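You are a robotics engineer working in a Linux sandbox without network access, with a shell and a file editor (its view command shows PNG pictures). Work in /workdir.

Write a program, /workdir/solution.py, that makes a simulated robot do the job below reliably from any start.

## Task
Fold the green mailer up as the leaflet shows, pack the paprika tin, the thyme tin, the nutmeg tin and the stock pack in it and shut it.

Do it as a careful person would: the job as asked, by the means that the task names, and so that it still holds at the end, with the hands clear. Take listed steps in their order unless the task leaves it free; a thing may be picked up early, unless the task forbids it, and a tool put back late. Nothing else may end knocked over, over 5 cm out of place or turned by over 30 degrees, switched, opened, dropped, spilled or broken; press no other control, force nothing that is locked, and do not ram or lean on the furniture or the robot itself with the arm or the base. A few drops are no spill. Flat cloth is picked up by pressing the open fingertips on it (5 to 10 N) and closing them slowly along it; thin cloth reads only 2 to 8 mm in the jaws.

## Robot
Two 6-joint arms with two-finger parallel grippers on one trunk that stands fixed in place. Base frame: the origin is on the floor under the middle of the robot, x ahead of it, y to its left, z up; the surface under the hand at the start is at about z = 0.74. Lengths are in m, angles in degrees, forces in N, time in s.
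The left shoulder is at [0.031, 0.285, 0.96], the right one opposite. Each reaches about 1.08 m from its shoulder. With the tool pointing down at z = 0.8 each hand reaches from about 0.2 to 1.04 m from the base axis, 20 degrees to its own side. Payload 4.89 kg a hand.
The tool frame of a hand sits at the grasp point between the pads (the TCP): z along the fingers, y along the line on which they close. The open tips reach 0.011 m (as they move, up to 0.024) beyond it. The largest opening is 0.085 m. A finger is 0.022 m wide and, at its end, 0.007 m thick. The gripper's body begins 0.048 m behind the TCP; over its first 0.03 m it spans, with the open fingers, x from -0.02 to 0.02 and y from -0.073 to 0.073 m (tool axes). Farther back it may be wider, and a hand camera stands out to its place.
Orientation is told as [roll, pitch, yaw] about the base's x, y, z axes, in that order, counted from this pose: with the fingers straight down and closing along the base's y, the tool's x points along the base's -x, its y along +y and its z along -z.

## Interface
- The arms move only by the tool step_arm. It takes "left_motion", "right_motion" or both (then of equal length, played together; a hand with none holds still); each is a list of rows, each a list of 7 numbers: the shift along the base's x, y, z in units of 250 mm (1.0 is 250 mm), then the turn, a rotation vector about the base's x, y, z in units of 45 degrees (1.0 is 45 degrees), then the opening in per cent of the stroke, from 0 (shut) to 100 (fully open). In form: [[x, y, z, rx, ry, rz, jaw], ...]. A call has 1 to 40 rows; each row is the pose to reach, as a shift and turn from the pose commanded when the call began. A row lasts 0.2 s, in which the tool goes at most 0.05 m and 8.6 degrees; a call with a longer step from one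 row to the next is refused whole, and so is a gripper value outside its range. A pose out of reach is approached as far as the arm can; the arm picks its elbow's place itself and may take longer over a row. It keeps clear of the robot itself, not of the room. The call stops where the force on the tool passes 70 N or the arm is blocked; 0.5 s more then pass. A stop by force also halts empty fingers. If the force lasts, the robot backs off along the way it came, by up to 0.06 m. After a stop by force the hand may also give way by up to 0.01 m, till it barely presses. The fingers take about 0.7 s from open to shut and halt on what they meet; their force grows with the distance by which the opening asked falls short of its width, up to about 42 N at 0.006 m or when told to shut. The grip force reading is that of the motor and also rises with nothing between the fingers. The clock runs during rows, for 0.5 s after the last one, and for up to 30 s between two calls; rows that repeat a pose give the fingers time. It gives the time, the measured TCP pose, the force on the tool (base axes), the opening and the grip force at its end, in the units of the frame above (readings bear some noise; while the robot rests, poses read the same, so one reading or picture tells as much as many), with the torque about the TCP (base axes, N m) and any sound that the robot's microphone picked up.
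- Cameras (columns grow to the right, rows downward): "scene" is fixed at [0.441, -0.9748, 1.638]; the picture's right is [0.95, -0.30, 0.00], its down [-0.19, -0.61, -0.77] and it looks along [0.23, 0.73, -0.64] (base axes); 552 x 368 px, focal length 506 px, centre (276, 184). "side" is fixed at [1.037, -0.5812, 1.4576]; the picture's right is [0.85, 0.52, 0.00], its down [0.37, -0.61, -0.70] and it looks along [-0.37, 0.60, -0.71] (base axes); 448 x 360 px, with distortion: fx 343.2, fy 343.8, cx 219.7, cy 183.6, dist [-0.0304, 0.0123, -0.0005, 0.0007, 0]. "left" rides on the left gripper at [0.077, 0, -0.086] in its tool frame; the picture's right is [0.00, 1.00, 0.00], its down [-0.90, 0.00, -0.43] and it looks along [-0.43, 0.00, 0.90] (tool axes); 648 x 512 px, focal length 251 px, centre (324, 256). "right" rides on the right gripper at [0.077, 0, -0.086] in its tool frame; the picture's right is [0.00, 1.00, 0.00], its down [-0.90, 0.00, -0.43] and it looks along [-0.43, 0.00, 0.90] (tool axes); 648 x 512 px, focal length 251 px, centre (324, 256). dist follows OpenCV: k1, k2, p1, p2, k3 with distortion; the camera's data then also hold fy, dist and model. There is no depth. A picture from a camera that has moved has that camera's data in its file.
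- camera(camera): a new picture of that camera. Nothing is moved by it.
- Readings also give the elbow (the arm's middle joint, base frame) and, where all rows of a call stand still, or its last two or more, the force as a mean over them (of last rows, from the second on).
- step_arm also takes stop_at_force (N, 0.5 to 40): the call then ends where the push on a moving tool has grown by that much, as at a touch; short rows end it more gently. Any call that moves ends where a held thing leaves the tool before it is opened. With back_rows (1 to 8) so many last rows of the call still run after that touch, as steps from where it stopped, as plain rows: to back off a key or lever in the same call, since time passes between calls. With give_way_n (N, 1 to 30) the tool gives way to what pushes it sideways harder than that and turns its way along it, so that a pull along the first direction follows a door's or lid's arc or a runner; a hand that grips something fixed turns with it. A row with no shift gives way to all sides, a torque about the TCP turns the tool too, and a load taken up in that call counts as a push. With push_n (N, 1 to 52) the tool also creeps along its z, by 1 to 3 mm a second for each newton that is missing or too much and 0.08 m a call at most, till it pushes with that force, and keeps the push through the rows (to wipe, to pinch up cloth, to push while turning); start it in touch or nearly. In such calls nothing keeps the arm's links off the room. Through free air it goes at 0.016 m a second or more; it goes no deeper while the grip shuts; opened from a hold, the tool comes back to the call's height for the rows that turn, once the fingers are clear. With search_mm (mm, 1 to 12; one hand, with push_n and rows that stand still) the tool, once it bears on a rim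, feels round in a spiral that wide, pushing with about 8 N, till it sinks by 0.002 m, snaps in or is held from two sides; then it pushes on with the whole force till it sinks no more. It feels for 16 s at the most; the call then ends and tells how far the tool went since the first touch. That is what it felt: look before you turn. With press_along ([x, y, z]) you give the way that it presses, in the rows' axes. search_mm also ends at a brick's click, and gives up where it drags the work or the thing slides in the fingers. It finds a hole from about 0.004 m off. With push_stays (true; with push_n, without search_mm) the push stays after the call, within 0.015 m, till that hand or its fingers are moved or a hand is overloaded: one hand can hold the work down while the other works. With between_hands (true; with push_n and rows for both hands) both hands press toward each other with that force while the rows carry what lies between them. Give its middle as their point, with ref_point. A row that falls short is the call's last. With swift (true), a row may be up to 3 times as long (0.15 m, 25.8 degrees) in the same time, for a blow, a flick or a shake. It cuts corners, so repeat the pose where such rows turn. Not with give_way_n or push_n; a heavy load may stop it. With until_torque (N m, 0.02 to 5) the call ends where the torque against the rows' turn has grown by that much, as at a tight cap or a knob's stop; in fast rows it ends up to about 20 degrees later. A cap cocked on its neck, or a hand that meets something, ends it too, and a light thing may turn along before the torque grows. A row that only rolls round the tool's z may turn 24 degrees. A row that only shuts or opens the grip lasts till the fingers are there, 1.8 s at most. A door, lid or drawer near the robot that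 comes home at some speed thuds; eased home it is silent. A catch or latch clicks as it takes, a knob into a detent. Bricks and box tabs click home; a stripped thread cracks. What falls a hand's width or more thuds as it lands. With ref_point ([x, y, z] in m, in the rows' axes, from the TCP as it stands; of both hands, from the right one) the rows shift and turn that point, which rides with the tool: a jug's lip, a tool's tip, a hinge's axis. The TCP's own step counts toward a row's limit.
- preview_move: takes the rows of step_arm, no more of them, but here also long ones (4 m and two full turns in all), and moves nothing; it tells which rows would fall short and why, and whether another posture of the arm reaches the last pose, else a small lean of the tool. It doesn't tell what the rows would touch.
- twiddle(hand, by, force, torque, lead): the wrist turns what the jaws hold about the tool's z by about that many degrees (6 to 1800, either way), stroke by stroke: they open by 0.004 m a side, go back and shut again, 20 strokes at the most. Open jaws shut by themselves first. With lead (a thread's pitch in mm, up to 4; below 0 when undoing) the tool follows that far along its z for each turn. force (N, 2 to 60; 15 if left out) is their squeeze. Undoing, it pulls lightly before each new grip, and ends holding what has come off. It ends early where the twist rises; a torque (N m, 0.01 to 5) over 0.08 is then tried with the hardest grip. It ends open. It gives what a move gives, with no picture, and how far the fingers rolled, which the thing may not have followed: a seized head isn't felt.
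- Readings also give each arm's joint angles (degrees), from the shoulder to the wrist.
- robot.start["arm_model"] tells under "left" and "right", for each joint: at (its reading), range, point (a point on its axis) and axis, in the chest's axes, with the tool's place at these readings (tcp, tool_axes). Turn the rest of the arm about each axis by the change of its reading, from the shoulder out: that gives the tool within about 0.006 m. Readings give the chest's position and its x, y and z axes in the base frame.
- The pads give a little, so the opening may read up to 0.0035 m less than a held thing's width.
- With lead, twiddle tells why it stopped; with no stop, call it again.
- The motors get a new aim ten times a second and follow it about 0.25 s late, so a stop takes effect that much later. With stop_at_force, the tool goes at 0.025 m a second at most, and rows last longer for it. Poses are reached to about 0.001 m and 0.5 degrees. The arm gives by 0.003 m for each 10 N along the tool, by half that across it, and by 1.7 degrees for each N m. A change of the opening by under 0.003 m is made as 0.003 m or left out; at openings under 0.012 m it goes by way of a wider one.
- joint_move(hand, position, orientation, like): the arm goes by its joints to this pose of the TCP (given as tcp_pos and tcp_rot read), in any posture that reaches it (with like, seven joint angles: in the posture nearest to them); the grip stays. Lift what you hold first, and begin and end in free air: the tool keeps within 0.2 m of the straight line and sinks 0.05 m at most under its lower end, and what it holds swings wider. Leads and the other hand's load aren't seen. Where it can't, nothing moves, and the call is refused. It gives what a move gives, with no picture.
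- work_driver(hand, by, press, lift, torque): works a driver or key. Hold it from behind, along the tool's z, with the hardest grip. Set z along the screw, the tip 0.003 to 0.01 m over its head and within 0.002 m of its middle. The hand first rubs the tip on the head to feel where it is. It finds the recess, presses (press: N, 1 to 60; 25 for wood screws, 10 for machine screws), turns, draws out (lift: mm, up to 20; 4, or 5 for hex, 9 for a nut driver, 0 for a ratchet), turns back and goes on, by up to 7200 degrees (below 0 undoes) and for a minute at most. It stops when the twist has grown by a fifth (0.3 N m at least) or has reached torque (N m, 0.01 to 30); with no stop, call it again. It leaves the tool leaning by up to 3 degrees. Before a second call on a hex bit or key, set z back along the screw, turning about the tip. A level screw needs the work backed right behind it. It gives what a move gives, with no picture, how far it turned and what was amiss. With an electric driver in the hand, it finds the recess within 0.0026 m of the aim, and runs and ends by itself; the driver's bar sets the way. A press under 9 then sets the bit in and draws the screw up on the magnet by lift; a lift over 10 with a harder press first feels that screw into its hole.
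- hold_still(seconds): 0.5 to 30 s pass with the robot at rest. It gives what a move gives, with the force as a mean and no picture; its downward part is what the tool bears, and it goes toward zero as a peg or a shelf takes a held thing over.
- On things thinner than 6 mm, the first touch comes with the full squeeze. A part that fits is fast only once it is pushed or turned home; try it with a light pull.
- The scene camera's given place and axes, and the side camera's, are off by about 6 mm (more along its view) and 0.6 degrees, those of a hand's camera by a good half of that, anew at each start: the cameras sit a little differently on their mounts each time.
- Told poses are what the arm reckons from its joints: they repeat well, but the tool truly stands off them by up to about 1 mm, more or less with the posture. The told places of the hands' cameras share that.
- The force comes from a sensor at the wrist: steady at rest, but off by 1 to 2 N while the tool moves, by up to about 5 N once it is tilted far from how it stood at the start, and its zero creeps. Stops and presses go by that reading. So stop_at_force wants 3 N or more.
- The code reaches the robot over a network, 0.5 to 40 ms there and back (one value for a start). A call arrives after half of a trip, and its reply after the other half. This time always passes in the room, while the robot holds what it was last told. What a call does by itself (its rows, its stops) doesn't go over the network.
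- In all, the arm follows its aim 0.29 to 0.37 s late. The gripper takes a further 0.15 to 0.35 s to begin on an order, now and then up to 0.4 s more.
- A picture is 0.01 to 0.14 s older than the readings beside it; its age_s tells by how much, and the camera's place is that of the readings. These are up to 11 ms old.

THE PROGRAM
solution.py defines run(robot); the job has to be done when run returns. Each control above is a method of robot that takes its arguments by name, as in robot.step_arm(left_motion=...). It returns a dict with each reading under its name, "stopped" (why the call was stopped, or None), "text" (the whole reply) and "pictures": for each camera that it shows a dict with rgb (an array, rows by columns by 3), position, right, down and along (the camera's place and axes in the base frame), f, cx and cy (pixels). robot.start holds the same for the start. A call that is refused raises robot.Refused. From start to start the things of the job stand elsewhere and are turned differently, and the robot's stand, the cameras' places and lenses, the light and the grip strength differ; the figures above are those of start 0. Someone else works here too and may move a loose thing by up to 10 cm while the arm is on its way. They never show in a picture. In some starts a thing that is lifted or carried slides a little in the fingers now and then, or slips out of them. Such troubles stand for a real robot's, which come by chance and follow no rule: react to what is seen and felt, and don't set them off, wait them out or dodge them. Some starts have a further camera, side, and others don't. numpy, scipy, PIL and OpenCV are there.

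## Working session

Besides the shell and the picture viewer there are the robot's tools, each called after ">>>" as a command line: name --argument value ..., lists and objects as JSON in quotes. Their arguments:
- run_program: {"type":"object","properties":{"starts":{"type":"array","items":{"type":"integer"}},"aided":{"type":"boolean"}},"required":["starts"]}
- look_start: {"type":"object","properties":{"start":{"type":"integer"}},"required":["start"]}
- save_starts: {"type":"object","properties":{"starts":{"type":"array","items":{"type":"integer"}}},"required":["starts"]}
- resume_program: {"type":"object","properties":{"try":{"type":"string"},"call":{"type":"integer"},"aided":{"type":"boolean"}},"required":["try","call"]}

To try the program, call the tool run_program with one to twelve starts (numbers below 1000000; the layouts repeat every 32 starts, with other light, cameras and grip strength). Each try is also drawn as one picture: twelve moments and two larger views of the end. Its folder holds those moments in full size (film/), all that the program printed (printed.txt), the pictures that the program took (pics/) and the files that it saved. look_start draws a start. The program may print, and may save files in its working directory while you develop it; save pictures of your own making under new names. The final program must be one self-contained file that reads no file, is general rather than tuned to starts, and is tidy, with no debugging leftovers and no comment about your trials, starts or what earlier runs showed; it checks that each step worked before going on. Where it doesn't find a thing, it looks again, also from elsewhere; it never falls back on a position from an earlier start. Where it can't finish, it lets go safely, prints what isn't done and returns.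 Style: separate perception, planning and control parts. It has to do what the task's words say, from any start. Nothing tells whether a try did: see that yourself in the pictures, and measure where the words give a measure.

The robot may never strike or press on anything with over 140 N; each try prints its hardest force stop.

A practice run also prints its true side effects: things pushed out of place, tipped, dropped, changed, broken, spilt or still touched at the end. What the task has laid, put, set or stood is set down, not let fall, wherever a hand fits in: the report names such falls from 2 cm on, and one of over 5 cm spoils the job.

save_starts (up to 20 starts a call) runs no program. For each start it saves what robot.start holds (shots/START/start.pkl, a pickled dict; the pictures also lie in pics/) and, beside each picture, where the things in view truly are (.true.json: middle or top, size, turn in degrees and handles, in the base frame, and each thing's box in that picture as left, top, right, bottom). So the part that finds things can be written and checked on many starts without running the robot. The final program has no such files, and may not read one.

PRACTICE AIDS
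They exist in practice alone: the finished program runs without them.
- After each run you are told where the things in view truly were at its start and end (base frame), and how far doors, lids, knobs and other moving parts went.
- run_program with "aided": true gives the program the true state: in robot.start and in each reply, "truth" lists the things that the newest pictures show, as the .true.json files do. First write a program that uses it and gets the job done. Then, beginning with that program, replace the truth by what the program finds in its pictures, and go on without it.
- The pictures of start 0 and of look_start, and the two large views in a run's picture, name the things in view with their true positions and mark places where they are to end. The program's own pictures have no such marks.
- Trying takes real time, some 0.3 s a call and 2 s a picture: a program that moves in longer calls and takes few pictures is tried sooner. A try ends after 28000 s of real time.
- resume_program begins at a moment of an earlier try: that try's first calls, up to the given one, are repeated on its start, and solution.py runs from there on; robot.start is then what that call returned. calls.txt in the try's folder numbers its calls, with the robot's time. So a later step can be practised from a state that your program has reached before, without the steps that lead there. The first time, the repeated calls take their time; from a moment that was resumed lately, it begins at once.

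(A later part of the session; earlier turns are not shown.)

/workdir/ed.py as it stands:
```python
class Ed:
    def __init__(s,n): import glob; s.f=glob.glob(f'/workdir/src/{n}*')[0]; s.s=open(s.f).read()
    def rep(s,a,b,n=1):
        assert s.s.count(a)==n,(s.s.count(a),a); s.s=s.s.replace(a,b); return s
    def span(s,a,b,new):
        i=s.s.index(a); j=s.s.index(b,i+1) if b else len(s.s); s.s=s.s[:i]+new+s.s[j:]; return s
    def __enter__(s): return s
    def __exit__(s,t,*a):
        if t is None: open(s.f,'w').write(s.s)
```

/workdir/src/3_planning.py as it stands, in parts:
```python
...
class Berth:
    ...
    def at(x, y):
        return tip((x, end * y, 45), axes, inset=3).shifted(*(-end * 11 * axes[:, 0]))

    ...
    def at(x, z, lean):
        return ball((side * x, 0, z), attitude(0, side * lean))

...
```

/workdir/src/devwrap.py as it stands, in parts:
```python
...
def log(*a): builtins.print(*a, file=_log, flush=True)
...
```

```bash
cd /workdir
grep -v "holding\|slide \|see #" runs/044_start4/log.txt | grep -v "^#.*\(roll_side\|lift_lid\|fold_ears\|grip\|deliver\|shut_lid\|carry\|fold_wing\|fold_tuck\|pack \)" | cut -c1-175
```

```text
=== 0 find the mailer and the things #0 t0 wall 0
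trims before [-0.4 -2.  -5.2  0.2 -0.  -0.1] [-4.7  4.4 -1.5 -0.7 -0.4 -0.1]
LOOK #18 ag 0.93 at(-96,626,2.5) err(0.2,-1.5,0.1)
edge Frame(x=np.float64(15.0), y=np.float64(459.0), yaw=np.float64(0.0)) mailer -96,626,2 trims [ 0.4 -1.5 -3.9  0.2  0.1 -0.2] [-1.9  1.4 -3.5 -0.3 -0.2 -0.1]
#18 survey t31 l(-135,-15,151)F(1,-0,1)w85 r(295,-33,149)F(2,2,1)w85 M(-0,1,-0.1)
=== 1 make room on the table #18 t31 wall 44
LOOK #47 ag 0.93 at(-96,626,2.5) err(0.2,-1.3,0.2)
=== 2 fold up the back wall #47 t76 wall 85
   stopped #52 stopped in row 3 (right hand): the held thing left the tool; the commanded pose is now the measured one
LOOK #56 ag 0.94 at(4,548,-0.4) err(0.7,-0.7,-0.2)
LOOK #64 ag 0.94 at(12,541,-0.5) err(0.9,-0.7,0.2)
LOOK #79 ag 0.94 at(11,541,-0.3) err(0.4,-1.2,-0.2) BW=45/45?
#83 fold_to t143 r(194,230,104)F(3,3,1)w0 M(-0,2,0.2)
#84 fold_to t147 r(62,-35,172)F(3,4,1)w0 M(-0,2,0.3) L=7
#85 fold_to t150 r(-22,47,46)F(3,3,2)w0 M(-0,2,0.2) BW=120 L=1
#86 fold_to t152 r(-22,25,33)F(3,16,25)w0 M(1,-2,-1.5) BW=144 LBE=-13 RBE=-13
#88 fold_to t161 r(-22,80,40)F(2,1,-1)w0 M(1,-2,-1.5) BW=94 LBE=-25 RBE=-25
#89 fold_to t164 r(229,80,120)F(2,2,1)w0 M(1,-2,-1.5)
   stopped #90 stopped in row 3 (left hand): the held thing left the tool; the commanded pose is now the measured one
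LOOK #94 ag 0.86 at(13,538,-1.6) err(0.5,-0.6,0.2) BW=91/94? LBE=-10/-25 RBE=-10/-25
=== 3 fold up the front wall #94 t171 wall 208
#98 fold_to t180 r(61,-120,-36)F(1,0,2)w0 M(-1,1,-0.1)
#99 fold_to t186 r(61,-45,45)F(-1,-3,2)w0 M(-1,2,0.6) FW=116
#100 fold_to t188 r(60,-19,27)F(1,-13,16)w0 M(-1,4,1.0) FW=148 LFE=-28 RFE=-28
#102 fold_to t196 r(60,-81,40)F(1,1,2)w0 M(-1,4,1.0) FW=89
#103 fold_to t199 r(119,-110,100)F(0,1,2)w0 M(-1,4,0.9)
LOOK #107 ag 0.74 at(13,541,-0.9) err(0.9,-0.0,-0.0) FW=88/89? LFE=-14/-26 RFE=-14/-26
=== 4 fold in the ears #107 t203 wall 256
LOOK #124 ag 0.84 at(13,540,-0.9) err(0.6,-1.0,0.0) FW=85/85? BW=84/84? LFE=-14/-26 RFE=85/89 RBE=86/88?
LOOK #141 ag 0.90 at(14,540,-0.7) err(0.6,-1.1,-0.0) FW=84/84? BW=85/85? LFE=87/90 LBE=85/88?
LOOK #156 ag 0.89 at(14,541,-0.8) err(0.5,-0.5,0.1) FW=89/90? BW=91/91?
=== 5 roll in the side walls #156 t318 wall 428
LOOK #162 ag 0.89 at(13,540,-0.8) err(0.5,-0.7,0.1)
LOOK #170 ag 0.72 at(14,499,-0.2) err(0.2,-1.1,-0.2)
LOOK #178 ag 0.73 at(15,495,-0.1) err(0.8,-1.2,-0.1)
   stopped #204 stopped in row 4 (right hand): the held thing left the tool; the commanded pose is now the measured one
   heard click, click
   stopped #206 stopped in row 3 (right hand): the held thing left the tool; the commanded pose is now the measured one
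LOOK #216 ag 0.89 at(14,496,0.8) err(0.2,-0.8,0.1) FW=89/90? BW=88/88? ROW=89/90
   stopped #237 stopped in row 3 (left hand): the held thing left the tool; the commanded pose is now the measured one
   stopped #243 stopped in row 4 (left hand): the held thing left the tool; the commanded pose is now the measured one
   heard click, click
LOOK #257 ag 0.88 at(15,498,-0.1) err(1.0,-0.6,-0.1) FW=89/90? BW=90/88? LOW=90/90
=== 6 move the box on to the table #257 t485 wall 719
LOOK #264 ag 0.87 at(15,639,4.9) err(0.2,-0.8,-0.1) BW=88/88? L=2/1?
=== 7 pack the things #264 t496 wall 736
LOOK #327 ag 0.91 at(14,639,5.0) err(0.3,-0.7,-0.2)
=== 8 fold the lid's tuck and wings #327 t595 wall 840
LOOK #340 ag 0.85 at(14,640,5.1) err(0.1,-1.0,0.1) L=3/1? T=59/59?
LOOK #354 ag 0.82 at(14,640,4.6) err(0.2,-1.3,-0.3) L=2/-0? RW=94/94
LOOK #368 ag 0.81 at(14,639,5.2) err(0.0,-1.6,0.2) L=2/0? LW=95/95
=== 9 shut the lid #368 t689 wall 1039
LOOK #394 ag 0.69 at(15,637,4.9) err(-0.4,-1.3,-0.2) L=88/89?
END #394 t734 wall 1116
```

View /workdir/runs/044_start4/film.png

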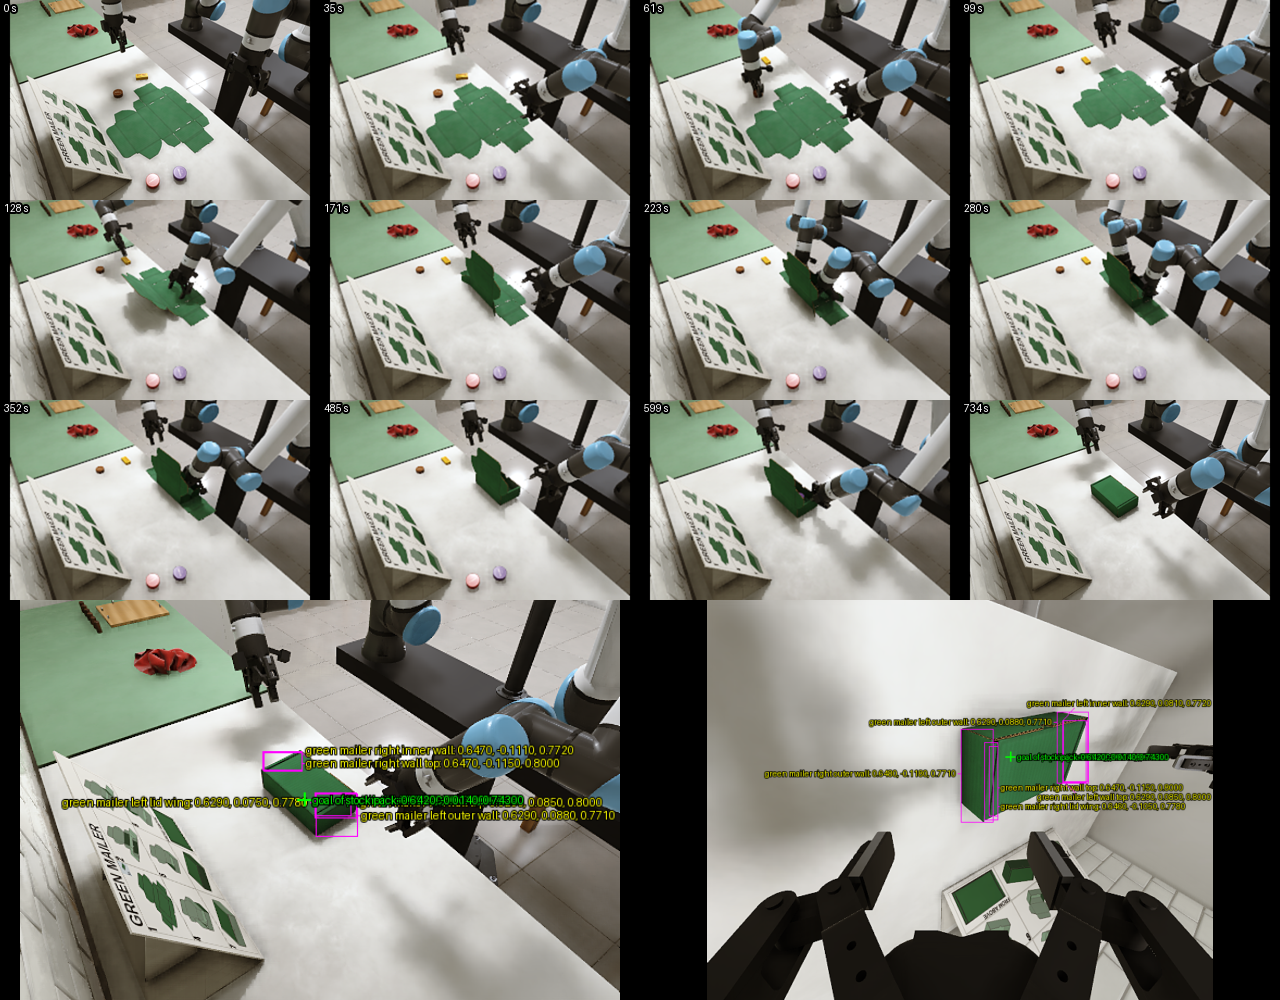

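```bash
cd /workdir && cat > brief <<'EOF'
#!/bin/bash
# brief RUNGLOB : one screen per run
for d in runs/$1; do echo "## $d"; grep -v "^#\|see #\|left the tool\|^trims" $d/log.txt | sed 's/ at([^)]*)//; s/ wall [0-9]*$//; s/^=== \([0-9]\) .* \(#[0-9]* t[0-9]*\)/[\1 \2]/; s/np.float64//g; s/LOOK //' | cut -c1-150 | tr '\n' ';' ; echo; done
EOF
chmod +x brief; ./brief 044_start1; sed -n 1,26p runs/043_start5/log.txt | cut -c1-150
```

```text
## runs/044_start1
[0 #0 t0];#18 ag 0.95 err(0.1,-0.2,-0.2);edge Frame(x=(15.0), y=(609.0), yaw=(0.0)) mailer 42,731,2 trims [-1.6 -0.8  0.1 -0.3 -0.  -0.4] [ 0.2 -1.5 -0.9  0.5 -0.1  0. ];[1 #18 t28];#64 ag 0.94 err(0.1,-0.2,-0.2);[2 #64 t90];#72 ag 0.93 err(1.2,-0.2,0.1);#80 ag 0.93 err(1.0,0.0,0.1);#95 ag 0.95 err(1.1,-0.2,0.0) BW=45/44?;#110 ag 0.85 err(0.9,-0.0,0.0) BW=89/93? LBE=-10/-19 RBE=-10/-19;[3 #110 t177];#123 ag 0.71 err(1.2,0.8,-0.2) FW=87/88? LFE=-14/-23 RFE=-14/-23;[4 #123 t208];#140 ag 0.84 err(0.3,-0.6,-0.1) FW=81/84? BW=83/83? LFE=-14/-23 RFE=83/88 RBE=86/88?;#157 ag 0.90 err(0.9,-0.6,-0.1) FW=85/84? BW=84/84? LFE=87/89 LBE=86/88?;#172 ag 0.92 err(0.7,-0.2,-0.3) FW=89/89? BW=89/89?;[5 #172 t322];#178 ag 0.91 err(0.6,-0.0,-0.2);#186 ag 0.73 err(1.0,-0.2,-0.0);#194 ag 0.71 err(1.0,-0.8,0.0);   heard click, click;#234 ag 0.90 err(0.5,-0.6,-0.1) FW=89/89? BW=88/88? ROW=87/90;   heard click, click;#274 ag 0.89 err(0.3,0.6,-0.2) FW=89/89? BW=89/89? LOW=92/90;[6 #274 t486];#281 ag 0.90 err(0.2,-1.3,-0.0) BW=88/89? L=2/0?;[7 #281 t497];#344 ag 0.88 err(-0.2,-1.1,-0.1);[8 #344 t591];#357 ag 0.83 err(0.3,-0.3,-0.0) L=3/1? T=76/59?;#371 ag 0.79 err(-0.5,-0.3,-0.1) L=2/-1? RW=100/94;#385 ag 0.81 err(0.1,-0.1,-0.1) L=2/-2? LW=93/94 RW=100/94;[9 #385 t687];#412 ag 0.80 err(-0.4,-1.5,0.0) L=89/89?;END #412 t731;
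=== 5 roll in the side walls #227 t416 wall 562
#228 holding t420 l(-40,-12,14)F(-0,1,0)w0 M(0,0,-0.1) FW=82 BW=82 LFE=88 LBE=87 RFE=89 RBE=87 ROW=51 RWT=38 RIW=70
#229 holding t422 l(-40,-12,7)F(-0,1,1)w0 M(0,0,-0.1)
#231 roll_side t425 r(190,-1,33)F(3,-2,3)w0 M(0,1,-0.1)
#232 roll_side t427 r(105,-1,55)F(6,-2,1)w0 M(0,1,-0.1) RFE=98 RBE=98 ROW=91
#233 roll_side t430 r(96,-0,62)F(6,-6,23)w0 M(0,1,0.0) RFE=105 RBE=105 RWT=66 RIW=43
#235 roll_side t435 r(190,-1,43)F(3,-2,3)w0 M(0,1,-0.1) RBE=87 ROW=53 RWT=38 RIW=61
#236 roll_side t436 r(191,-1,45)F(3,-2,3)w48 M(0,1,0.1) RFE=90
#237 roll_side t439 r(149,-0,48)F(3,-2,4)w57 M(0,1,0.1)
#238 roll_side t440 r(121,0,52)F(3,-2,3)w66 M(1,1,0.1)
#239 roll_side t441 r(94,0,52)F(4,-1,2)w66 M(1,1,0.1) ROW=69
#240 roll_side t442 r(81,-0,43)F(4,-1,-1)w64 M(1,1,0.1) ROW=84
#241 roll_side t444 r(79,0,33)F(2,-0,2)w59 M(1,1,0.1) RIW=75
#242 roll_side t445 r(83,0,24)F(4,-0,0)w50 M(1,1,0.1) RWT=30 RIW=98
#243 roll_side t448 r(88,0,20)F(-0,3,-3)w47 M(1,1,-0.1) ROW=88 RWT=17 RIW=120
#244 roll_side t450 r(93,-0,18)F(-4,2,-4)w44 M(1,1,-0.2) RBE=90 RWT=11 RIW=134
   stopped #245 stopped in row 2 (right hand): the held thing left the tool; the commanded pose is now the measured one
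#246 roll_side t453 r(96,0,19)F(1,0,2)w36 M(1,2,-0.1) ROW=90 RWT=43 RIW=114
#247 roll_side t454 r(98,1,18)F(5,1,2)w28 M(1,2,-0.1) RIW=118
#248 roll_side t456 r(98,0,19)F(5,1,4)w22 M(1,2,-0.1) RWT=47
#249 roll_side t458 r(99,-0,20)F(7,-2,4)w14 M(1,2,0.0) RWT=51 RIW=122
#250 roll_side t460 r(101,0,20)F(5,1,3)w10 M(1,2,0.0) RWT=59
#251 roll_side t461 r(100,0,20)F(1,-2,-1)w11 M(1,2,0.0)
#252 roll_side t462 r(101,0,20)F(4,-1,-4)w9 M(1,2,0.0)
#253 roll_side t466 r(101,-0,20)F(-1,-0,2)w35 M(1,2,-0.1) RWT=49 RIW=113
#254 roll_side t467 r(101,0,91)F(-1,0,0)w35 M(1,2,-0.1) RFE=88 RBE=87 RWT=30 RIW=77
```

```bash
cd /workdir && sed -n '/=== 7/,$p' runs/044_start1/log.txt | grep -v "holding\|LOOK" | cut -c1-130 | sed 's/ M(\(-\?[01]\),\(-\?[01]\),-\?0\.[0-9])//' | awk 'NR<=22 || NR>64'
```

```text
=== 7 pack the things #281 t497 wall 715
  see #284 papri -346,719,0 err -1,2,0
#285 grip t501 l(-359,46,34)F(1,-1,-1)w72
#286 grip t503 l(-357,53,12)F(1,-0,-1)w72
#287 grip t504 l(-357,55,7)F(0,-1,-0)w48
#288 deliver t508 l(-28,25,24)F(0,-1,-1)w48
#289 deliver t510 l(-28,25,10)F(1,-1,-0)w48
#290 deliver t512 l(-28,24,11)F(1,-1,-1)w54
#291 deliver t513 l(-28,24,61)F(1,-1,-2)w54
#292 pack t515 l(16,24,32)F(1,-1,-1)w0
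#293 pack t516 l(16,24,11)F(1,-0,-1)w0
#294 pack t518 l(-23,24,11)F(1,-1,-1)w0
#295 pack t519 l(-17,23,90)F(1,-1,-1)w0
  see #297 papri -37,704,0 err 8,-9,0
#298 pack t523 l(-219,-1,150)F(0,-1,1)w85
  see #301 nutme 416,854,0 err -1,2,0
#302 grip t527 r(413,118,35)F(-0,0,0)w72
#303 grip t529 r(413,122,13)F(-0,0,1)w72
#304 grip t531 r(413,123,7)F(-0,1,1)w48
#305 deliver t535 r(28,-15,25)F(-0,1,0)w48
#306 deliver t537 r(28,-15,10)F(-0,0,1)w48
#307 deliver t539 r(28,-15,11)F(-0,0,0)w54
#364 fold_wing t641 r(60,48,110)F(2,-0,1)w26 RW=146
#365 fold_wing t642 r(58,52,110)F(1,-1,2)w16 RW=159
#367 fold_wing t650 r(164,49,110)F(-0,-0,1)w50 RW=94
#375 fold_wing t666 l(-124,106,110)F(0,-0,3)w50
#376 fold_wing t670 l(-78,52,111)F(-2,-0,4)w50 M(-1,-1,1.1) tilt1 LW=125
#377 fold_wing t671 l(-67,44,111)F(-1,-1,3)w36 M(-1,-1,1.1) LW=133
#378 fold_wing t673 l(-61,49,111)F(-1,-1,3)w26 M(-1,-1,1.1) LW=146
#379 fold_wing t674 l(-59,54,110)F(-1,-1,4)w16 M(-1,-1,1.1) LW=160
#381 fold_wing t682 l(-165,51,111)F(0,-0,3)w50 M(-1,-1,1.2) LW=94
=== 9 shut the lid #385 t687 wall 1014
#389 shut_lid t697 l(-0,31,153)F(-0,-1,-0)w85
#390 shut_lid t699 l(-0,-43,142)F(-1,-0,4)w85 L=41
#391 shut_lid t701 l(0,-33,134)F(-0,-1,3)w66
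#392 shut_lid t702 l(0,-32,127)F(-1,-0,2)w63 T=62
#393 shut_lid t703 l(0,-30,119)F(-1,-1,2)w60 L=44 T=75
#394 shut_lid t704 l(-0,-26,113)F(1,-2,2)w55 T=88
#395 shut_lid t706 l(-0,-22,107)F(0,-2,4)w50 L=47 T=101
   stopped #396 stopped in row 2 (left hand): the held thing left the tool; the commanded pose is now the measured one
#397 shut_lid t709 l(-0,-21,97)F(2,-4,3)w48 L=53 T=110
#398 shut_lid t710 l(0,-21,90)F(-1,-5,6)w53 L=58
#399 shut_lid t711 l(0,-23,85)F(0,-5,7)w53 L=63
#400 shut_lid t713 l(0,-26,80)F(-0,-4,7)w56 L=68 T=103
#402 shut_lid t716 r(209,-38,149)F(-0,1,0)w85 M(0,2,0.1)
#403 shut_lid t717 l(-0,-40,76)F(0,-1,-0)w85 M(-0,-4,0.2) L=81 T=98
#404 shut_lid t718 l(0,-42,68)F(0,-2,2)w85 M(-0,-4,0.2)
#405 shut_lid t720 l(-0,-43,112)F(-0,-1,-1)w85 M(-0,-4,0.2)
#406 shut_lid t721 l(0,-44,95)F(-0,-1,0)w0 M(-0,-4,0.2)
#407 shut_lid t724 l(0,-45,60)F(0,-1,2)w0 M(-0,-4,0.2) L=89 T=90
#409 shut_lid t726 l(-0,-44,119)F(0,-1,-1)w0 M(-0,-4,0.2)
END #412 t731 wall 1096
```

```bash
cd /workdir && python3 - <<'EOF'
from ed import Ed
with Ed(3) as e:
    e.rep("way = [(195, 20, 55), (195, 98, 35), (150, 98, 20)]","way = [(195, 20, 55), (195, 106, 35), (146, 106, 20)]")
with Ed(4) as e:
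    e.rep('85, 89, 166, 178','85, 89, 164, 178').rep('85, 89, 159, 168','85, 89, 158, 168')
    e.rep('''"left back ear": -10, "right back ear": -10''','''"left back ear": -20, "right back ear": -20''')
    e.rep('''"left front ear": -14, "right front ear": -14''','''"left front ear": -22, "right front ear": -22''')
    e.rep("(-20, 112) for name","(-32, 112) for name")
EOF
./build dev
```

```text
(no output)
```

>>> run_program --starts '[32,44,52,54,48,43]' --aided true

```text
start 32: the program ran to its end; ended at 809 s after 453 calls; force stops 0; side effects: none; picture: runs/045_start32/film.png
truly, at the start (base frame, m): green mailer middle [0.7, 0.005, 0.741], turned 102.0 degrees; paprika tin middle [0.631, 0.327, 0.75], turned -159.0 degrees; green mailer inside top [0.696, 0.004, 0.743], turned 102.0 degrees; thyme tin middle [0.558, 0.188, 0.75], turned 96.0 degrees; nutmeg tin middle [0.606, -0.256, 0.75], turned 178.0 degrees; stock pack middle [0.867, -0.296, 0.749], turned -102.0 degrees; green mailer right inner wall middle [0.66, 0.198, 0.741], turned to 0.0 degrees (shut 90.0, open 0.0); green mailer left lid wing middle [0.551, -0.142, 0.741], turned to 0.0 degrees (shut 90.0, open 0.0); green mailer right wall top middle [0.666, 0.167, 0.741], turned to 0.0 degrees (shut 90.0, open 0.0); green mailer right outer wall middle [0.673, 0.135, 0.741], turned to -0.0 degrees (shut 90.0, open 0.0); green mailer right front ear middle [0.759, 0.146, 0.741], turned to -0.0 degrees (shut 90.0, open 0.0); green mailer left back ear middle [0.641, -0.136, 0.741], turned to 0.0 degrees (shut 90.0, open 0.0); green mailer right back ear middle [0.589, 0.111, 0.741], turned to 0.0 degrees (shut 90.0, open 0.0); green mailer tuck flap middle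 [0.448, -0.048, 0.741], turned to -0.0 degrees (shut 90.0, open 0.0); green mailer lid middle [0.529, -0.031, 0.741], turned to -0.0 degrees (shut 90.0, open 0.0); green mailer back wall middle [0.614, -0.013, 0.741], turned to -0.0 degrees (shut 90.0, open 0.0)
truly, at the end (base frame, m): green mailer middle [0.674, -0.023, 0.741], turned -85.0 degrees; paprika tin middle [0.687, 0.037, 0.753], turned -150.0 degrees; green mailer inside top [0.678, -0.023, 0.743], turned -85.0 degrees; thyme tin middle [0.645, -0.024, 0.753], turned 101.0 degrees; nutmeg tin middle [0.652, -0.087, 0.753], turned 178.0 degrees; stock pack middle [0.707, -0.043, 0.752], turned -86.0 degrees; green mailer right wall top middle [0.683, -0.123, 0.8], turned to 85.7 degrees (shut 90.0, open 0.0); green mailer left wall top middle [0.666, 0.077, 0.8], turned to 83.2 degrees (shut 90.0, open 0.0); green mailer right front ear middle [0.65, -0.126, 0.77], turned to 89.5 degrees (shut 90.0, open 0.0); green mailer right outer wall middle [0.683, -0.126, 0.771], turned to 89.5 degrees (shut 90.0, open 0.0); green mailer right lid wing middle [0.681, -0.114, 0.778], turned to 92.7 degrees (shut 90.0, open 0.0); green mailer right inner wall middle [0.683, -0.119, 0.772], turned to 93.6 degrees (shut 90.0, open 0.0); green mailer left outer wall middle [0.665, 0.08, 0.771], turned to 89.6 degrees (shut 90.0, open 0.0); green mailer left lid wing middle [0.665, 0.067, 0.778], turned to 93.2 degrees (shut 90.0, open 0.0); green mailer left inner wall middle [0.666, 0.073, 0.772], turned to 96.1 degrees (shut 90.0, open 0.0); green mailer left front ear middle [0.632, 0.074, 0.77], turned to 89.5 degrees (shut 90.0, open 0.0)
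truly, parts that move: green mailer right inner wall turns from 90 (shut) to 0 (open) degrees: 0 at the start, 0 to 110.1 on the way, 93.6 at the end; green mailer left lid wing turns from 90 (shut) to 0 (open) degrees: 0 at the start, 0 to 158.7 on the way, 93.2 at the end; green mailer right wall top turns from 90 (shut) to 0 (open) degrees: 0 at the start, 0 to 99.1 on the way, 85.7 at the end; green mailer right outer wall turns from 90 (shut) to 0 (open) degrees: -0 at the start, -0 to 90.5 on the way, 89.5 at the end; green mailer right front ear turns from 90 (shut) to 0 (open) degrees: -0 at the start, -48.8 to 152.8 on the way, 89.5 at the end; green mailer left back ear turns from 90 (shut) to 0 (open) degrees: 0 at the start, -43.9 to 151.9 on the way, 89.5 at the end; green mailer right back ear turns from 90 (shut) to 0 (open) degrees: 0 at the start, -43.9 to 150.6 on the way, 89.5 at the end; green mailer tuck flap turns from 90 (shut) to 0 (open) degrees: -0 at the start, -0 to 123.3 on the way, 90.8 at the end
all done

start 44: the program ran to its end; ended at 862 s after 474 calls; force stops 0; side effects: none; picture: runs/045_start44/film.png
truly, at the start (base frame, m): green mailer middle [0.672, 0.103, 0.741], turned 4.0 degrees; paprika tin middle [0.698, 0.46, 0.75], turned 98.0 degrees; green mailer inside top [0.672, 0.107, 0.743], turned 4.0 degrees; thyme tin middle [0.555, 0.469, 0.75], turned -172.0 degrees; nutmeg tin middle [0.697, -0.096, 0.75], turned 103.0 degrees; stock pack middle [0.618, -0.099, 0.749], turned -64.0 degrees; green mailer front wall middle [0.678, 0.015, 0.741], turned to 0.0 degrees (shut 90.0, open 0.0); green mailer left front ear middle [0.552, 0.008, 0.741], turned to -0.0 degrees (shut 90.0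, open 0.0); green mailer tuck flap middle [0.656, 0.359, 0.741], turned to -0.0 degrees (shut 90.0, open 0.0); green mailer lid middle [0.661, 0.277, 0.741], turned to -0.0 degrees (shut 90.0, open 0.0); green mailer right front ear middle [0.804, 0.024, 0.741], turned to -0.0 degrees (shut 90.0, open 0.0); green mailer left lid wing middle [0.548, 0.271, 0.741], turned to 0.0 degrees (shut 90.0, open 0.0); green mailer right lid wing middle [0.774, 0.285, 0.741], turned to 0.0 degrees (shut 90.0, open 0.0); green mailer left outer wall middle [0.54, 0.094, 0.741], turned to -0.0 degrees (shut 90.0, open 0.0); green mailer left wall top middle [0.508, 0.092, 0.741], turned to -0.0 degrees (shut 90.0, open 0.0); green mailer left inner wall middle [0.476, 0.09, 0.741], turned to -0.0 degrees (shut 90.0, open 0.0)
truly, at the end (base frame, m): green mailer middle [0.638, -0.013, 0.741], turned -84.0 degrees; paprika tin middle [0.655, 0.047, 0.753], turned 103.0 degrees; green mailer inside top [0.642, -0.012, 0.743], turned -84.0 degrees; thyme tin middle [0.604, 0.001, 0.753], turned -80.0 degrees; nutmeg tin middle [0.626, -0.071, 0.753], turned 105.0 degrees; stock pack middle [0.674, -0.031, 0.752], turned -84.0 degrees; green mailer right wall top middle [0.649, -0.112, 0.8], turned to 81.8 degrees (shut 90.0, open 0.0); green mailer left wall top middle [0.628, 0.087, 0.8], turned to 83.6 degrees (shut 90.0, open 0.0); green mailer right lid wing middle [0.647, -0.103, 0.786], turned to 92.8 degrees (shut 90.0, open 0.0); green mailer right front ear middle [0.616, -0.116, 0.77], turned to 89.5 degrees (shut 90.0, open 0.0); green mailer right outer wall middle [0.649, -0.115, 0.771], turned to 89.6 degrees (shut 90.0, open 0.0); green mailer left lid wing middle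 [0.628, 0.077, 0.786], turned to 94.4 degrees (shut 90.0, open 0.0); green mailer left outer wall middle [0.627, 0.09, 0.771], turned to 89.5 degrees (shut 90.0, open 0.0); green mailer right inner wall middle [0.649, -0.108, 0.772], turned to 97.4 degrees (shut 90.0, open 0.0); green mailer left inner wall middle [0.628, 0.083, 0.772], turned to 95.7 degrees (shut 90.0, open 0.0); green mailer left back ear middle [0.661, 0.091, 0.77], turned to 89.5 degrees (shut 90.0, open 0.0)
truly, parts that move: green mailer front wall turns from 90 (shut) to 0 (open) degrees: 0 at the start, -3.1 to 152.8 on the way, 89.3 at the end; green mailer left front ear turns from 90 (shut) to 0 (open) degrees: -0 at the start, -51.4 to 152.7 on the way, 89.5 at the end; green mailer tuck flap turns from 90 (shut) to 0 (open) degrees: -0 at the start, -0 to 107 on the way, 94.7 at the end; green mailer lid turns from 90 (shut) to 0 (open) degrees: -0 at the start, -1.3 to 83.4 on the way, 83.3 at the end; green mailer right front ear turns from 90 (shut) to 0 (open) degrees: -0 at the start, -51.4 to 151.7 on the way, 89.5 at the end; green mailer left lid wing turns from 90 (shut) to 0 (open) degrees: 0 at the start, 0 to 159.9 on the way, 94.4 at the end; green mailer right lid wing turns from 90 (shut) to 0 (open) degrees: 0 at the start, 0 to 158.1 on the way, 92.8 at the end; green mailer left outer wall turns from 90 (shut) to 0 (open) degrees: -0 at the start, -0.1 to 90.4 on the way, 89.5 at the end
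FAILED shut the lid the lid does not stay shut

start 52: the program ran to its end; ended at 792 s after 445 calls; force stops 0; side effects: none; picture: runs/045_start52/film.png
truly, at the start (base frame, m): green mailer middle [0.832, 0.029, 0.741], turned 49.0 degrees; paprika tin middle [0.683, 0.393, 0.75], turned -156.0 degrees; green mailer inside top [0.829, 0.032, 0.743], turned 49.0 degrees; thyme tin middle [0.861, 0.284, 0.75], turned -82.0 degrees; nutmeg tin middle [0.797, -0.22, 0.75], turned 45.0 degrees; stock pack middle [0.649, -0.065, 0.749], turned 42.0 degrees; green mailer right lid wing middle [0.774, 0.23, 0.741], turned to 0.0 degrees (shut 90.0, open 0.0); green mailer tuck flap middle [0.638, 0.198, 0.741], turned to -0.0 degrees (shut 90.0, open 0.0); green mailer lid middle [0.701, 0.144, 0.741], turned to -0.0 degrees (shut 90.0, open 0.0); green mailer right back ear middle [0.85, 0.181, 0.741], turned to 0.0 degrees (shut 90.0, open 0.0); green mailer left inner wall middle [0.703, -0.119, 0.741], turned to 0.0 degrees (shut 90.0, open 0.0); green mailer left wall top middle [0.724, -0.095, 0.741], turned to 0.0 degrees (shut 90.0, open 0.0); green mailer left back ear middle [0.684, -0.009, 0.741], turned to 0.0 degrees (shut 90.0, open 0.0); green mailer left outer wall middle [0.745, -0.071, 0.741], turned to -0.0 degrees (shut 90.0, open 0.0); green mailer left lid wing middle [0.625, 0.059, 0.741], turned to 0.0 degrees (shut 90.0, open 0.0); green mailer back wall middle [0.766, 0.087, 0.741], turned to -0.0 degrees (shut 90.0, open 0.0)
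truly, at the end (base frame, m): green mailer middle [0.692, -0.015, 0.741], turned -85.0 degrees; paprika tin middle [0.708, 0.044, 0.753], turned -150.0 degrees; green mailer inside top [0.696, -0.015, 0.743], turned -85.0 degrees; thyme tin middle [0.661, -0.01, 0.753], turned -77.0 degrees; nutmeg tin middle [0.678, -0.073, 0.753], turned 50.0 degrees; stock pack middle [0.726, -0.033, 0.752], turned 94.0 degrees; green mailer right wall top middle [0.701, -0.115, 0.8], turned to 84.7 degrees (shut 90.0, open 0.0); green mailer left wall top middle [0.684, 0.084, 0.8], turned to 81.7 degrees (shut 90.0, open 0.0); green mailer right front ear middle [0.668, -0.118, 0.77], turned to 89.5 degrees (shut 90.0, open 0.0); green mailer right outer wall middle [0.701, -0.119, 0.771], turned to 89.5 degrees (shut 90.0, open 0.0); green mailer left outer wall middle [0.683, 0.088, 0.771], turned to 89.6 degrees (shut 90.0, open 0.0); green mailer right lid wing middle [0.7, -0.105, 0.778], turned to 95.3 degrees (shut 90.0, open 0.0); green mailer right inner wall middle [0.7, -0.111, 0.772], turned to 94.6 degrees (shut 90.0, open 0.0); green mailer left inner wall middle [0.684, 0.081, 0.772], turned to 97.5 degrees (shut 90.0, open 0.0); green mailer left lid wing middle [0.685, 0.075, 0.778], turned to 93.5 degrees (shut 90.0, open 0.0); green mailer left front ear middle [0.651, 0.082, 0.77], turned to 89.5 degrees (shut 90.0, open 0.0)
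truly, parts that move: green mailer right lid wing turns from 90 (shut) to 0 (open) degrees: 0 at the start, 0 to 161.6 on the way, 95.3 at the end; green mailer tuck flap turns from 90 (shut) to 0 (open) degrees: -0 at the start, -0 to 112.2 on the way, 89.5 at the end; green mailer lid turns from 90 (shut) to 0 (open) degrees: -0 at the start, -1.4 to 90 on the way, 90 at the end; green mailer right back ear turns from 90 (shut) to 0 (open) degrees: 0 at the start, -36.4 to 151.9 on the way, 89.5 at the end; green mailer left inner wall turns from 90 (shut) to 0 (open) degrees: 0 at the start, 0 to 109.5 on the way, 97.5 at the end; green mailer left wall top turns from 90 (shut) to 0 (open) degrees: 0 at the start, -0.1 to 99.4 on the way, 81.7 at the end; green mailer left back ear turns from 90 (shut) to 0 (open) degrees: 0 at the start, -36.4 to 151.9 on the way, 89.5 at the end; green mailer left outer wall turns from 90 (shut) to 0 (open) degrees: -0 at the start, -0.1 to 90.4 on the way, 89.6 at the end
all done

start 54: the program ran to its end; ended at 801 s after 434 calls; force stops 0; side effects: none; picture: runs/045_start54/film.png
truly, at the start (base frame, m): green mailer middle [0.629, 0.124, 0.741], turned -74.0 degrees; paprika tin middle [0.527, 0.406, 0.75], turned -158.0 degrees; green mailer inside top [0.633, 0.125, 0.743], turned -74.0 degrees; thyme tin middle [0.598, 0.5, 0.75], turned -138.0 degrees; nutmeg tin middle [0.52, -0.163, 0.75], turned 92.0 degrees; stock pack middle [0.611, -0.261, 0.749], turned -139.0 degrees; green mailer right inner wall middle [0.683, -0.065, 0.741], turned to 0.0 degrees (shut 90.0, open 0.0); green mailer right wall top middle [0.674, -0.034, 0.741], turned to 0.0 degrees (shut 90.0, open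 0.0); green mailer right outer wall middle [0.665, -0.003, 0.741], turned to -0.0 degrees (shut 90.0, open 0.0); green mailer right front ear middle [0.58, -0.021, 0.741], turned to -0.0 degrees (shut 90.0, open 0.0); green mailer right back ear middle [0.747, 0.027, 0.741], turned to 0.0 degrees (shut 90.0, open 0.0); green mailer front wall middle [0.545, 0.1, 0.741], turned to 0.0 degrees (shut 90.0, open 0.0); green mailer back wall middle [0.714, 0.148, 0.741], turned to -0.0 degrees (shut 90.0, open 0.0); green mailer right lid wing middle [0.829, 0.063, 0.741], turned to 0.0 degrees (shut 90.0, open 0.0); green mailer left inner wall middle [0.576, 0.314, 0.741], turned to 0.0 degrees (shut 90.0, open 0.0); green mailer left wall top middle [0.584, 0.283, 0.741], turned to 0.0 degrees (shut 90.0, open 0.0)
truly, at the end (base frame, m): green mailer middle [0.668, -0.019, 0.741], turned -82.0 degrees; paprika tin middle [0.674, 0.04, 0.753], turned -147.0 degrees; green mailer inside top [0.672, -0.019, 0.743], turned -82.0 degrees; thyme tin middle [0.634, -0.017, 0.753], turned -129.0 degrees; nutmeg tin middle [0.648, -0.08, 0.753], turned 100.0 degrees; stock pack middle [0.705, -0.032, 0.752], turned -83.0 degrees; green mailer right wall top middle [0.683, -0.119, 0.8], turned to 84.8 degrees (shut 90.0, open 0.0); green mailer left wall top middle [0.654, 0.08, 0.8], turned to 82.5 degrees (shut 90.0, open 0.0); green mailer right front ear middle [0.65, -0.123, 0.769], turned to 89.5 degrees (shut 90.0, open 0.0); green mailer right lid wing middle [0.679, -0.109, 0.786], turned to 94.0 degrees (shut 90.0, open 0.0); green mailer right outer wall middle [0.683, -0.122, 0.771], turned to 89.5 degrees (shut 90.0, open 0.0); green mailer left lid wing middle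 [0.653, 0.07, 0.786], turned to 92.8 degrees (shut 90.0, open 0.0); green mailer right inner wall middle [0.682, -0.115, 0.772], turned to 94.5 degrees (shut 90.0, open 0.0); green mailer left outer wall middle [0.653, 0.083, 0.771], turned to 89.6 degrees (shut 90.0, open 0.0); green mailer left inner wall middle [0.654, 0.076, 0.772], turned to 96.8 degrees (shut 90.0, open 0.0); green mailer left back ear middle [0.686, 0.084, 0.769], turned to 89.5 degrees (shut 90.0, open 0.0)
truly, parts that move: green mailer right inner wall turns from 90 (shut) to 0 (open) degrees: 0 at the start, 0 to 110.1 on the way, 94.5 at the end; green mailer right wall top turns from 90 (shut) to 0 (open) degrees: 0 at the start, 0 to 99.3 on the way, 84.8 at the end; green mailer right outer wall turns from 90 (shut) to 0 (open) degrees: -0 at the start, -0 to 90.5 on the way, 89.5 at the end; green mailer right front ear turns from 90 (shut) to 0 (open) degrees: -0 at the start, -48.7 to 153.1 on the way, 89.5 at the end; green mailer right back ear turns from 90 (shut) to 0 (open) degrees: 0 at the start, -45.1 to 152.7 on the way, 89.5 at the end; green mailer front wall turns from 90 (shut) to 0 (open) degrees: 0 at the start, -3.5 to 152 on the way, 89.5 at the end; green mailer back wall turns from 90 (shut) to 0 (open) degrees: -0 at the start, -0 to 152.7 on the way, 89.7 at the end; green mailer right lid wing turns from 90 (shut) to 0 (open) degrees: 0 at the start, -23.4 to 160.1 on the way, 94 at the end
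FAILED shut the lid the lid does not stay shut

start 48: the program ran to its end; ended at 784 s after 434 calls; force stops 0; side effects: none; picture: runs/045_start48/film.png
truly, at the start (base frame, m): green mailer middle [0.75, -0.039, 0.741], turned 15.0 degrees; paprika tin middle [0.915, 0.162, 0.75], turned 108.0 degrees; green mailer inside top [0.749, -0.035, 0.743], turned 15.0 degrees; thyme tin middle [0.612, 0.285, 0.75], turned 76.0 degrees; nutmeg tin middle [0.892, -0.274, 0.75], turned -43.0 degrees; stock pack middle [0.654, -0.374, 0.749], turned 112.0 degrees; green mailer left front ear middle [0.649, -0.155, 0.741], turned to -0.0 degrees (shut 90.0, open 0.0); green mailer tuck flap middle [0.685, 0.21, 0.741], turned to -0.0 degrees (shut 90.0, open 0.0); green mailer front wall middle [0.772, -0.124, 0.741], turned to 0.0 degrees (shut 90.0, open 0.0); green mailer left lid wing middle [0.596, 0.102, 0.741], turned to 0.0 degrees (shut 90.0, open 0.0); green mailer lid middle [0.706, 0.13, 0.741], turned to -0.0 degrees (shut 90.0, open 0.0); green mailer left wall top middle [0.59, -0.081, 0.741], turned to 0.0 degrees (shut 90.0, open 0.0); green mailer left inner wall middle [0.559, -0.089, 0.741], turned to 0.0 degrees (shut 90.0, open 0.0); green mailer left outer wall middle [0.621, -0.073, 0.741], turned to -0.0 degrees (shut 90.0, open 0.0); green mailer left back ear middle [0.606, 0.013, 0.741], turned to 0.0 degrees (shut 90.0, open 0.0); green mailer back wall middle [0.727, 0.046, 0.741], turned to -0.0 degrees (shut 90.0, open 0.0)
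truly, at the end (base frame, m): green mailer middle [0.642, -0.015, 0.741], turned -85.0 degrees; paprika tin middle [0.662, 0.044, 0.753], turned 115.0 degrees; green mailer inside top [0.646, -0.014, 0.743], turned -85.0 degrees; thyme tin middle [0.611, 0.0, 0.753], turned 81.0 degrees; nutmeg tin middle [0.627, -0.073, 0.753], turned -40.0 degrees; stock pack middle [0.676, -0.032, 0.752], turned 94.0 degrees; green mailer right wall top middle [0.65, -0.114, 0.799], turned to 93.1 degrees (shut 90.0, open 0.0); green mailer left wall top middle [0.634, 0.085, 0.8], turned to 83.7 degrees (shut 90.0, open 0.0); green mailer right front ear middle [0.617, -0.117, 0.77], turned to 89.5 degrees (shut 90.0, open 0.0); green mailer right outer wall middle [0.651, -0.118, 0.771], turned to 89.5 degrees (shut 90.0, open 0.0); green mailer right lid wing middle [0.649, -0.105, 0.778], turned to 93.7 degrees (shut 90.0, open 0.0); green mailer right inner wall middle [0.65, -0.111, 0.771], turned to 86.2 degrees (shut 90.0, open 0.0); green mailer left outer wall middle [0.633, 0.089, 0.771], turned to 89.6 degrees (shut 90.0, open 0.0); green mailer left lid wing middle [0.634, 0.076, 0.778], turned to 93.4 degrees (shut 90.0, open 0.0); green mailer left inner wall middle [0.634, 0.081, 0.772], turned to 95.5 degrees (shut 90.0, open 0.0); green mailer left front ear middle [0.601, 0.082, 0.77], turned to 89.5 degrees (shut 90.0, open 0.0)
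truly, parts that move: green mailer left front ear turns from 90 (shut) to 0 (open) degrees: -0 at the start, -44.8 to 152.5 on the way, 89.5 at the end; green mailer tuck flap turns from 90 (shut) to 0 (open) degrees: -0 at the start, -0 to 106.4 on the way, 90.1 at the end; green mailer front wall turns from 90 (shut) to 0 (open) degrees: 0 at the start, -3.2 to 151 on the way, 89.3 at the end; green mailer left lid wing turns from 90 (shut) to 0 (open) degrees: 0 at the start, 0 to 158.5 on the way, 93.4 at the end; green mailer lid turns from 90 (shut) to 0 (open) degrees: -0 at the start, -1.2 to 89.4 on the way, 89.4 at the end; green mailer left wall top turns from 90 (shut) to 0 (open) degrees: 0 at the start, 0 to 99.6 on the way, 83.7 at the end; green mailer left inner wall turns from 90 (shut) to 0 (open) degrees: 0 at the start, 0 to 109 on the way, 95.5 at the end; green mailer left outer wall turns from 90 (shut) to 0 (open) degrees: -0 at the start, -0.1 to 90.4 on the way, 89.6 at the end
all done

start 43: the program ran to its end; ended at 121 s after 71 calls; force stops 0; side effects: none; picture: runs/045_start43/film.png
truly, at the start (base frame, m): green mailer middle [0.653, -0.005, 0.741], turned -43.0 degrees; paprika tin middle [0.566, 0.235, 0.75], turned 12.0 degrees; green mailer inside top [0.656, -0.002, 0.743], turned -43.0 degrees; thyme tin middle [0.659, 0.274, 0.75], turned -149.0 degrees; nutmeg tin middle [0.617, -0.239, 0.75], turned -36.0 degrees; stock pack middle [0.626, -0.338, 0.749], turned -48.0 degrees; green mailer left inner wall middle [0.51, 0.13, 0.741], turned to 0.0 degrees (shut 90.0, open 0.0); green mailer left wall top middle [0.533, 0.108, 0.741], turned to 0.0 degrees (shut 90.0, open 0.0); green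 mailer left back ear middle [0.621, 0.145, 0.741], turned to 0.0 degrees (shut 90.0, open 0.0); green mailer left outer wall middle [0.557, 0.086, 0.741], turned to -0.0 degrees (shut 90.0, open 0.0); green mailer left lid wing middle [0.691, 0.201, 0.741], turned to 0.0 degrees (shut 90.0, open 0.0); green mailer left front ear middle [0.502, 0.018, 0.741], turned to -0.0 degrees (shut 90.0, open 0.0); green mailer right front ear middle [0.686, -0.154, 0.741], turned to -0.0 degrees (shut 90.0, open 0.0); green mailer back wall middle [0.714, 0.06, 0.741], turned to -0.0 degrees (shut 90.0, open 0.0); green mailer front wall middle [0.593, -0.069, 0.741], turned to 0.0 degrees (shut 90.0, open 0.0); green mailer lid middle [0.773, 0.123, 0.741], turned to -0.0 degrees (shut 90.0, open 0.0)
truly, at the end (base frame, m): green mailer middle [0.653, -0.005, 0.741], turned -43.0 degrees; paprika tin middle [0.566, 0.235, 0.75], turned 12.0 degrees; green mailer inside top [0.656, -0.002, 0.743], turned -43.0 degrees; thyme tin middle [0.66, 0.283, 0.75], turned -151.0 degrees; nutmeg tin middle [0.617, -0.239, 0.75], turned -36.0 degrees; stock pack middle [0.629, -0.375, 0.749], turned -90.0 degrees; green mailer left lid wing middle [0.691, 0.201, 0.741], turned to 0.0 degrees (shut 90.0, open 0.0); green mailer left back ear middle [0.621, 0.145, 0.741], turned to 0.0 degrees (shut 90.0, open 0.0); green mailer tuck flap middle [0.829, 0.183, 0.741], turned to -0.0 degrees (shut 90.0, open 0.0); green mailer lid middle [0.773, 0.123, 0.741], turned to -0.0 degrees (shut 90.0, open 0.0); green mailer left inner wall middle [0.51, 0.13, 0.741], turned to 0.0 degrees (shut 90.0, open 0.0); green mailer left wall top middle [0.533, 0.108, 0.741], turned to 0.0 degrees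 (shut 90.0, open 0.0); green mailer left outer wall middle [0.557, 0.086, 0.741], turned to -0.0 degrees (shut 90.0, open 0.0); green mailer right front ear middle [0.686, -0.154, 0.741], turned to -0.0 degrees (shut 90.0, open 0.0); green mailer back wall middle [0.714, 0.06, 0.741], turned to -0.0 degrees (shut 90.0, open 0.0); green mailer right inner wall middle [0.797, -0.139, 0.741], turned to 0.0 degrees (shut 90.0, open 0.0)
truly, parts that move: green mailer left inner wall turns from 90 (shut) to 0 (open) degrees: 0 at the start, 0 to 0 on the way, 0 at the end; green mailer left wall top turns from 90 (shut) to 0 (open) degrees: 0 at the start, 0 to 0 on the way, 0 at the end; green mailer left back ear turns from 90 (shut) to 0 (open) degrees: 0 at the start, 0 to 0 on the way, 0 at the end; green mailer left outer wall turns from 90 (shut) to 0 (open) degrees: -0 at the start, -0 to -0 on the way, -0 at the end; green mailer left lid wing turns from 90 (shut) to 0 (open) degrees: 0 at the start, 0 to 0 on the way, 0 at the end; green mailer left front ear turns from 90 (shut) to 0 (open) degrees: -0 at the start, -0 to -0 on the way, -0 at the end; green mailer right front ear turns from 90 (shut) to 0 (open) degrees: -0 at the start, -0 to -0 on the way, -0 at the end; green mailer back wall turns from 90 (shut) to 0 (open) degrees: -0 at the start, -0 to -0 on the way, -0 at the end
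FAILED make room on the table the thyme tin cannot be gripped
```

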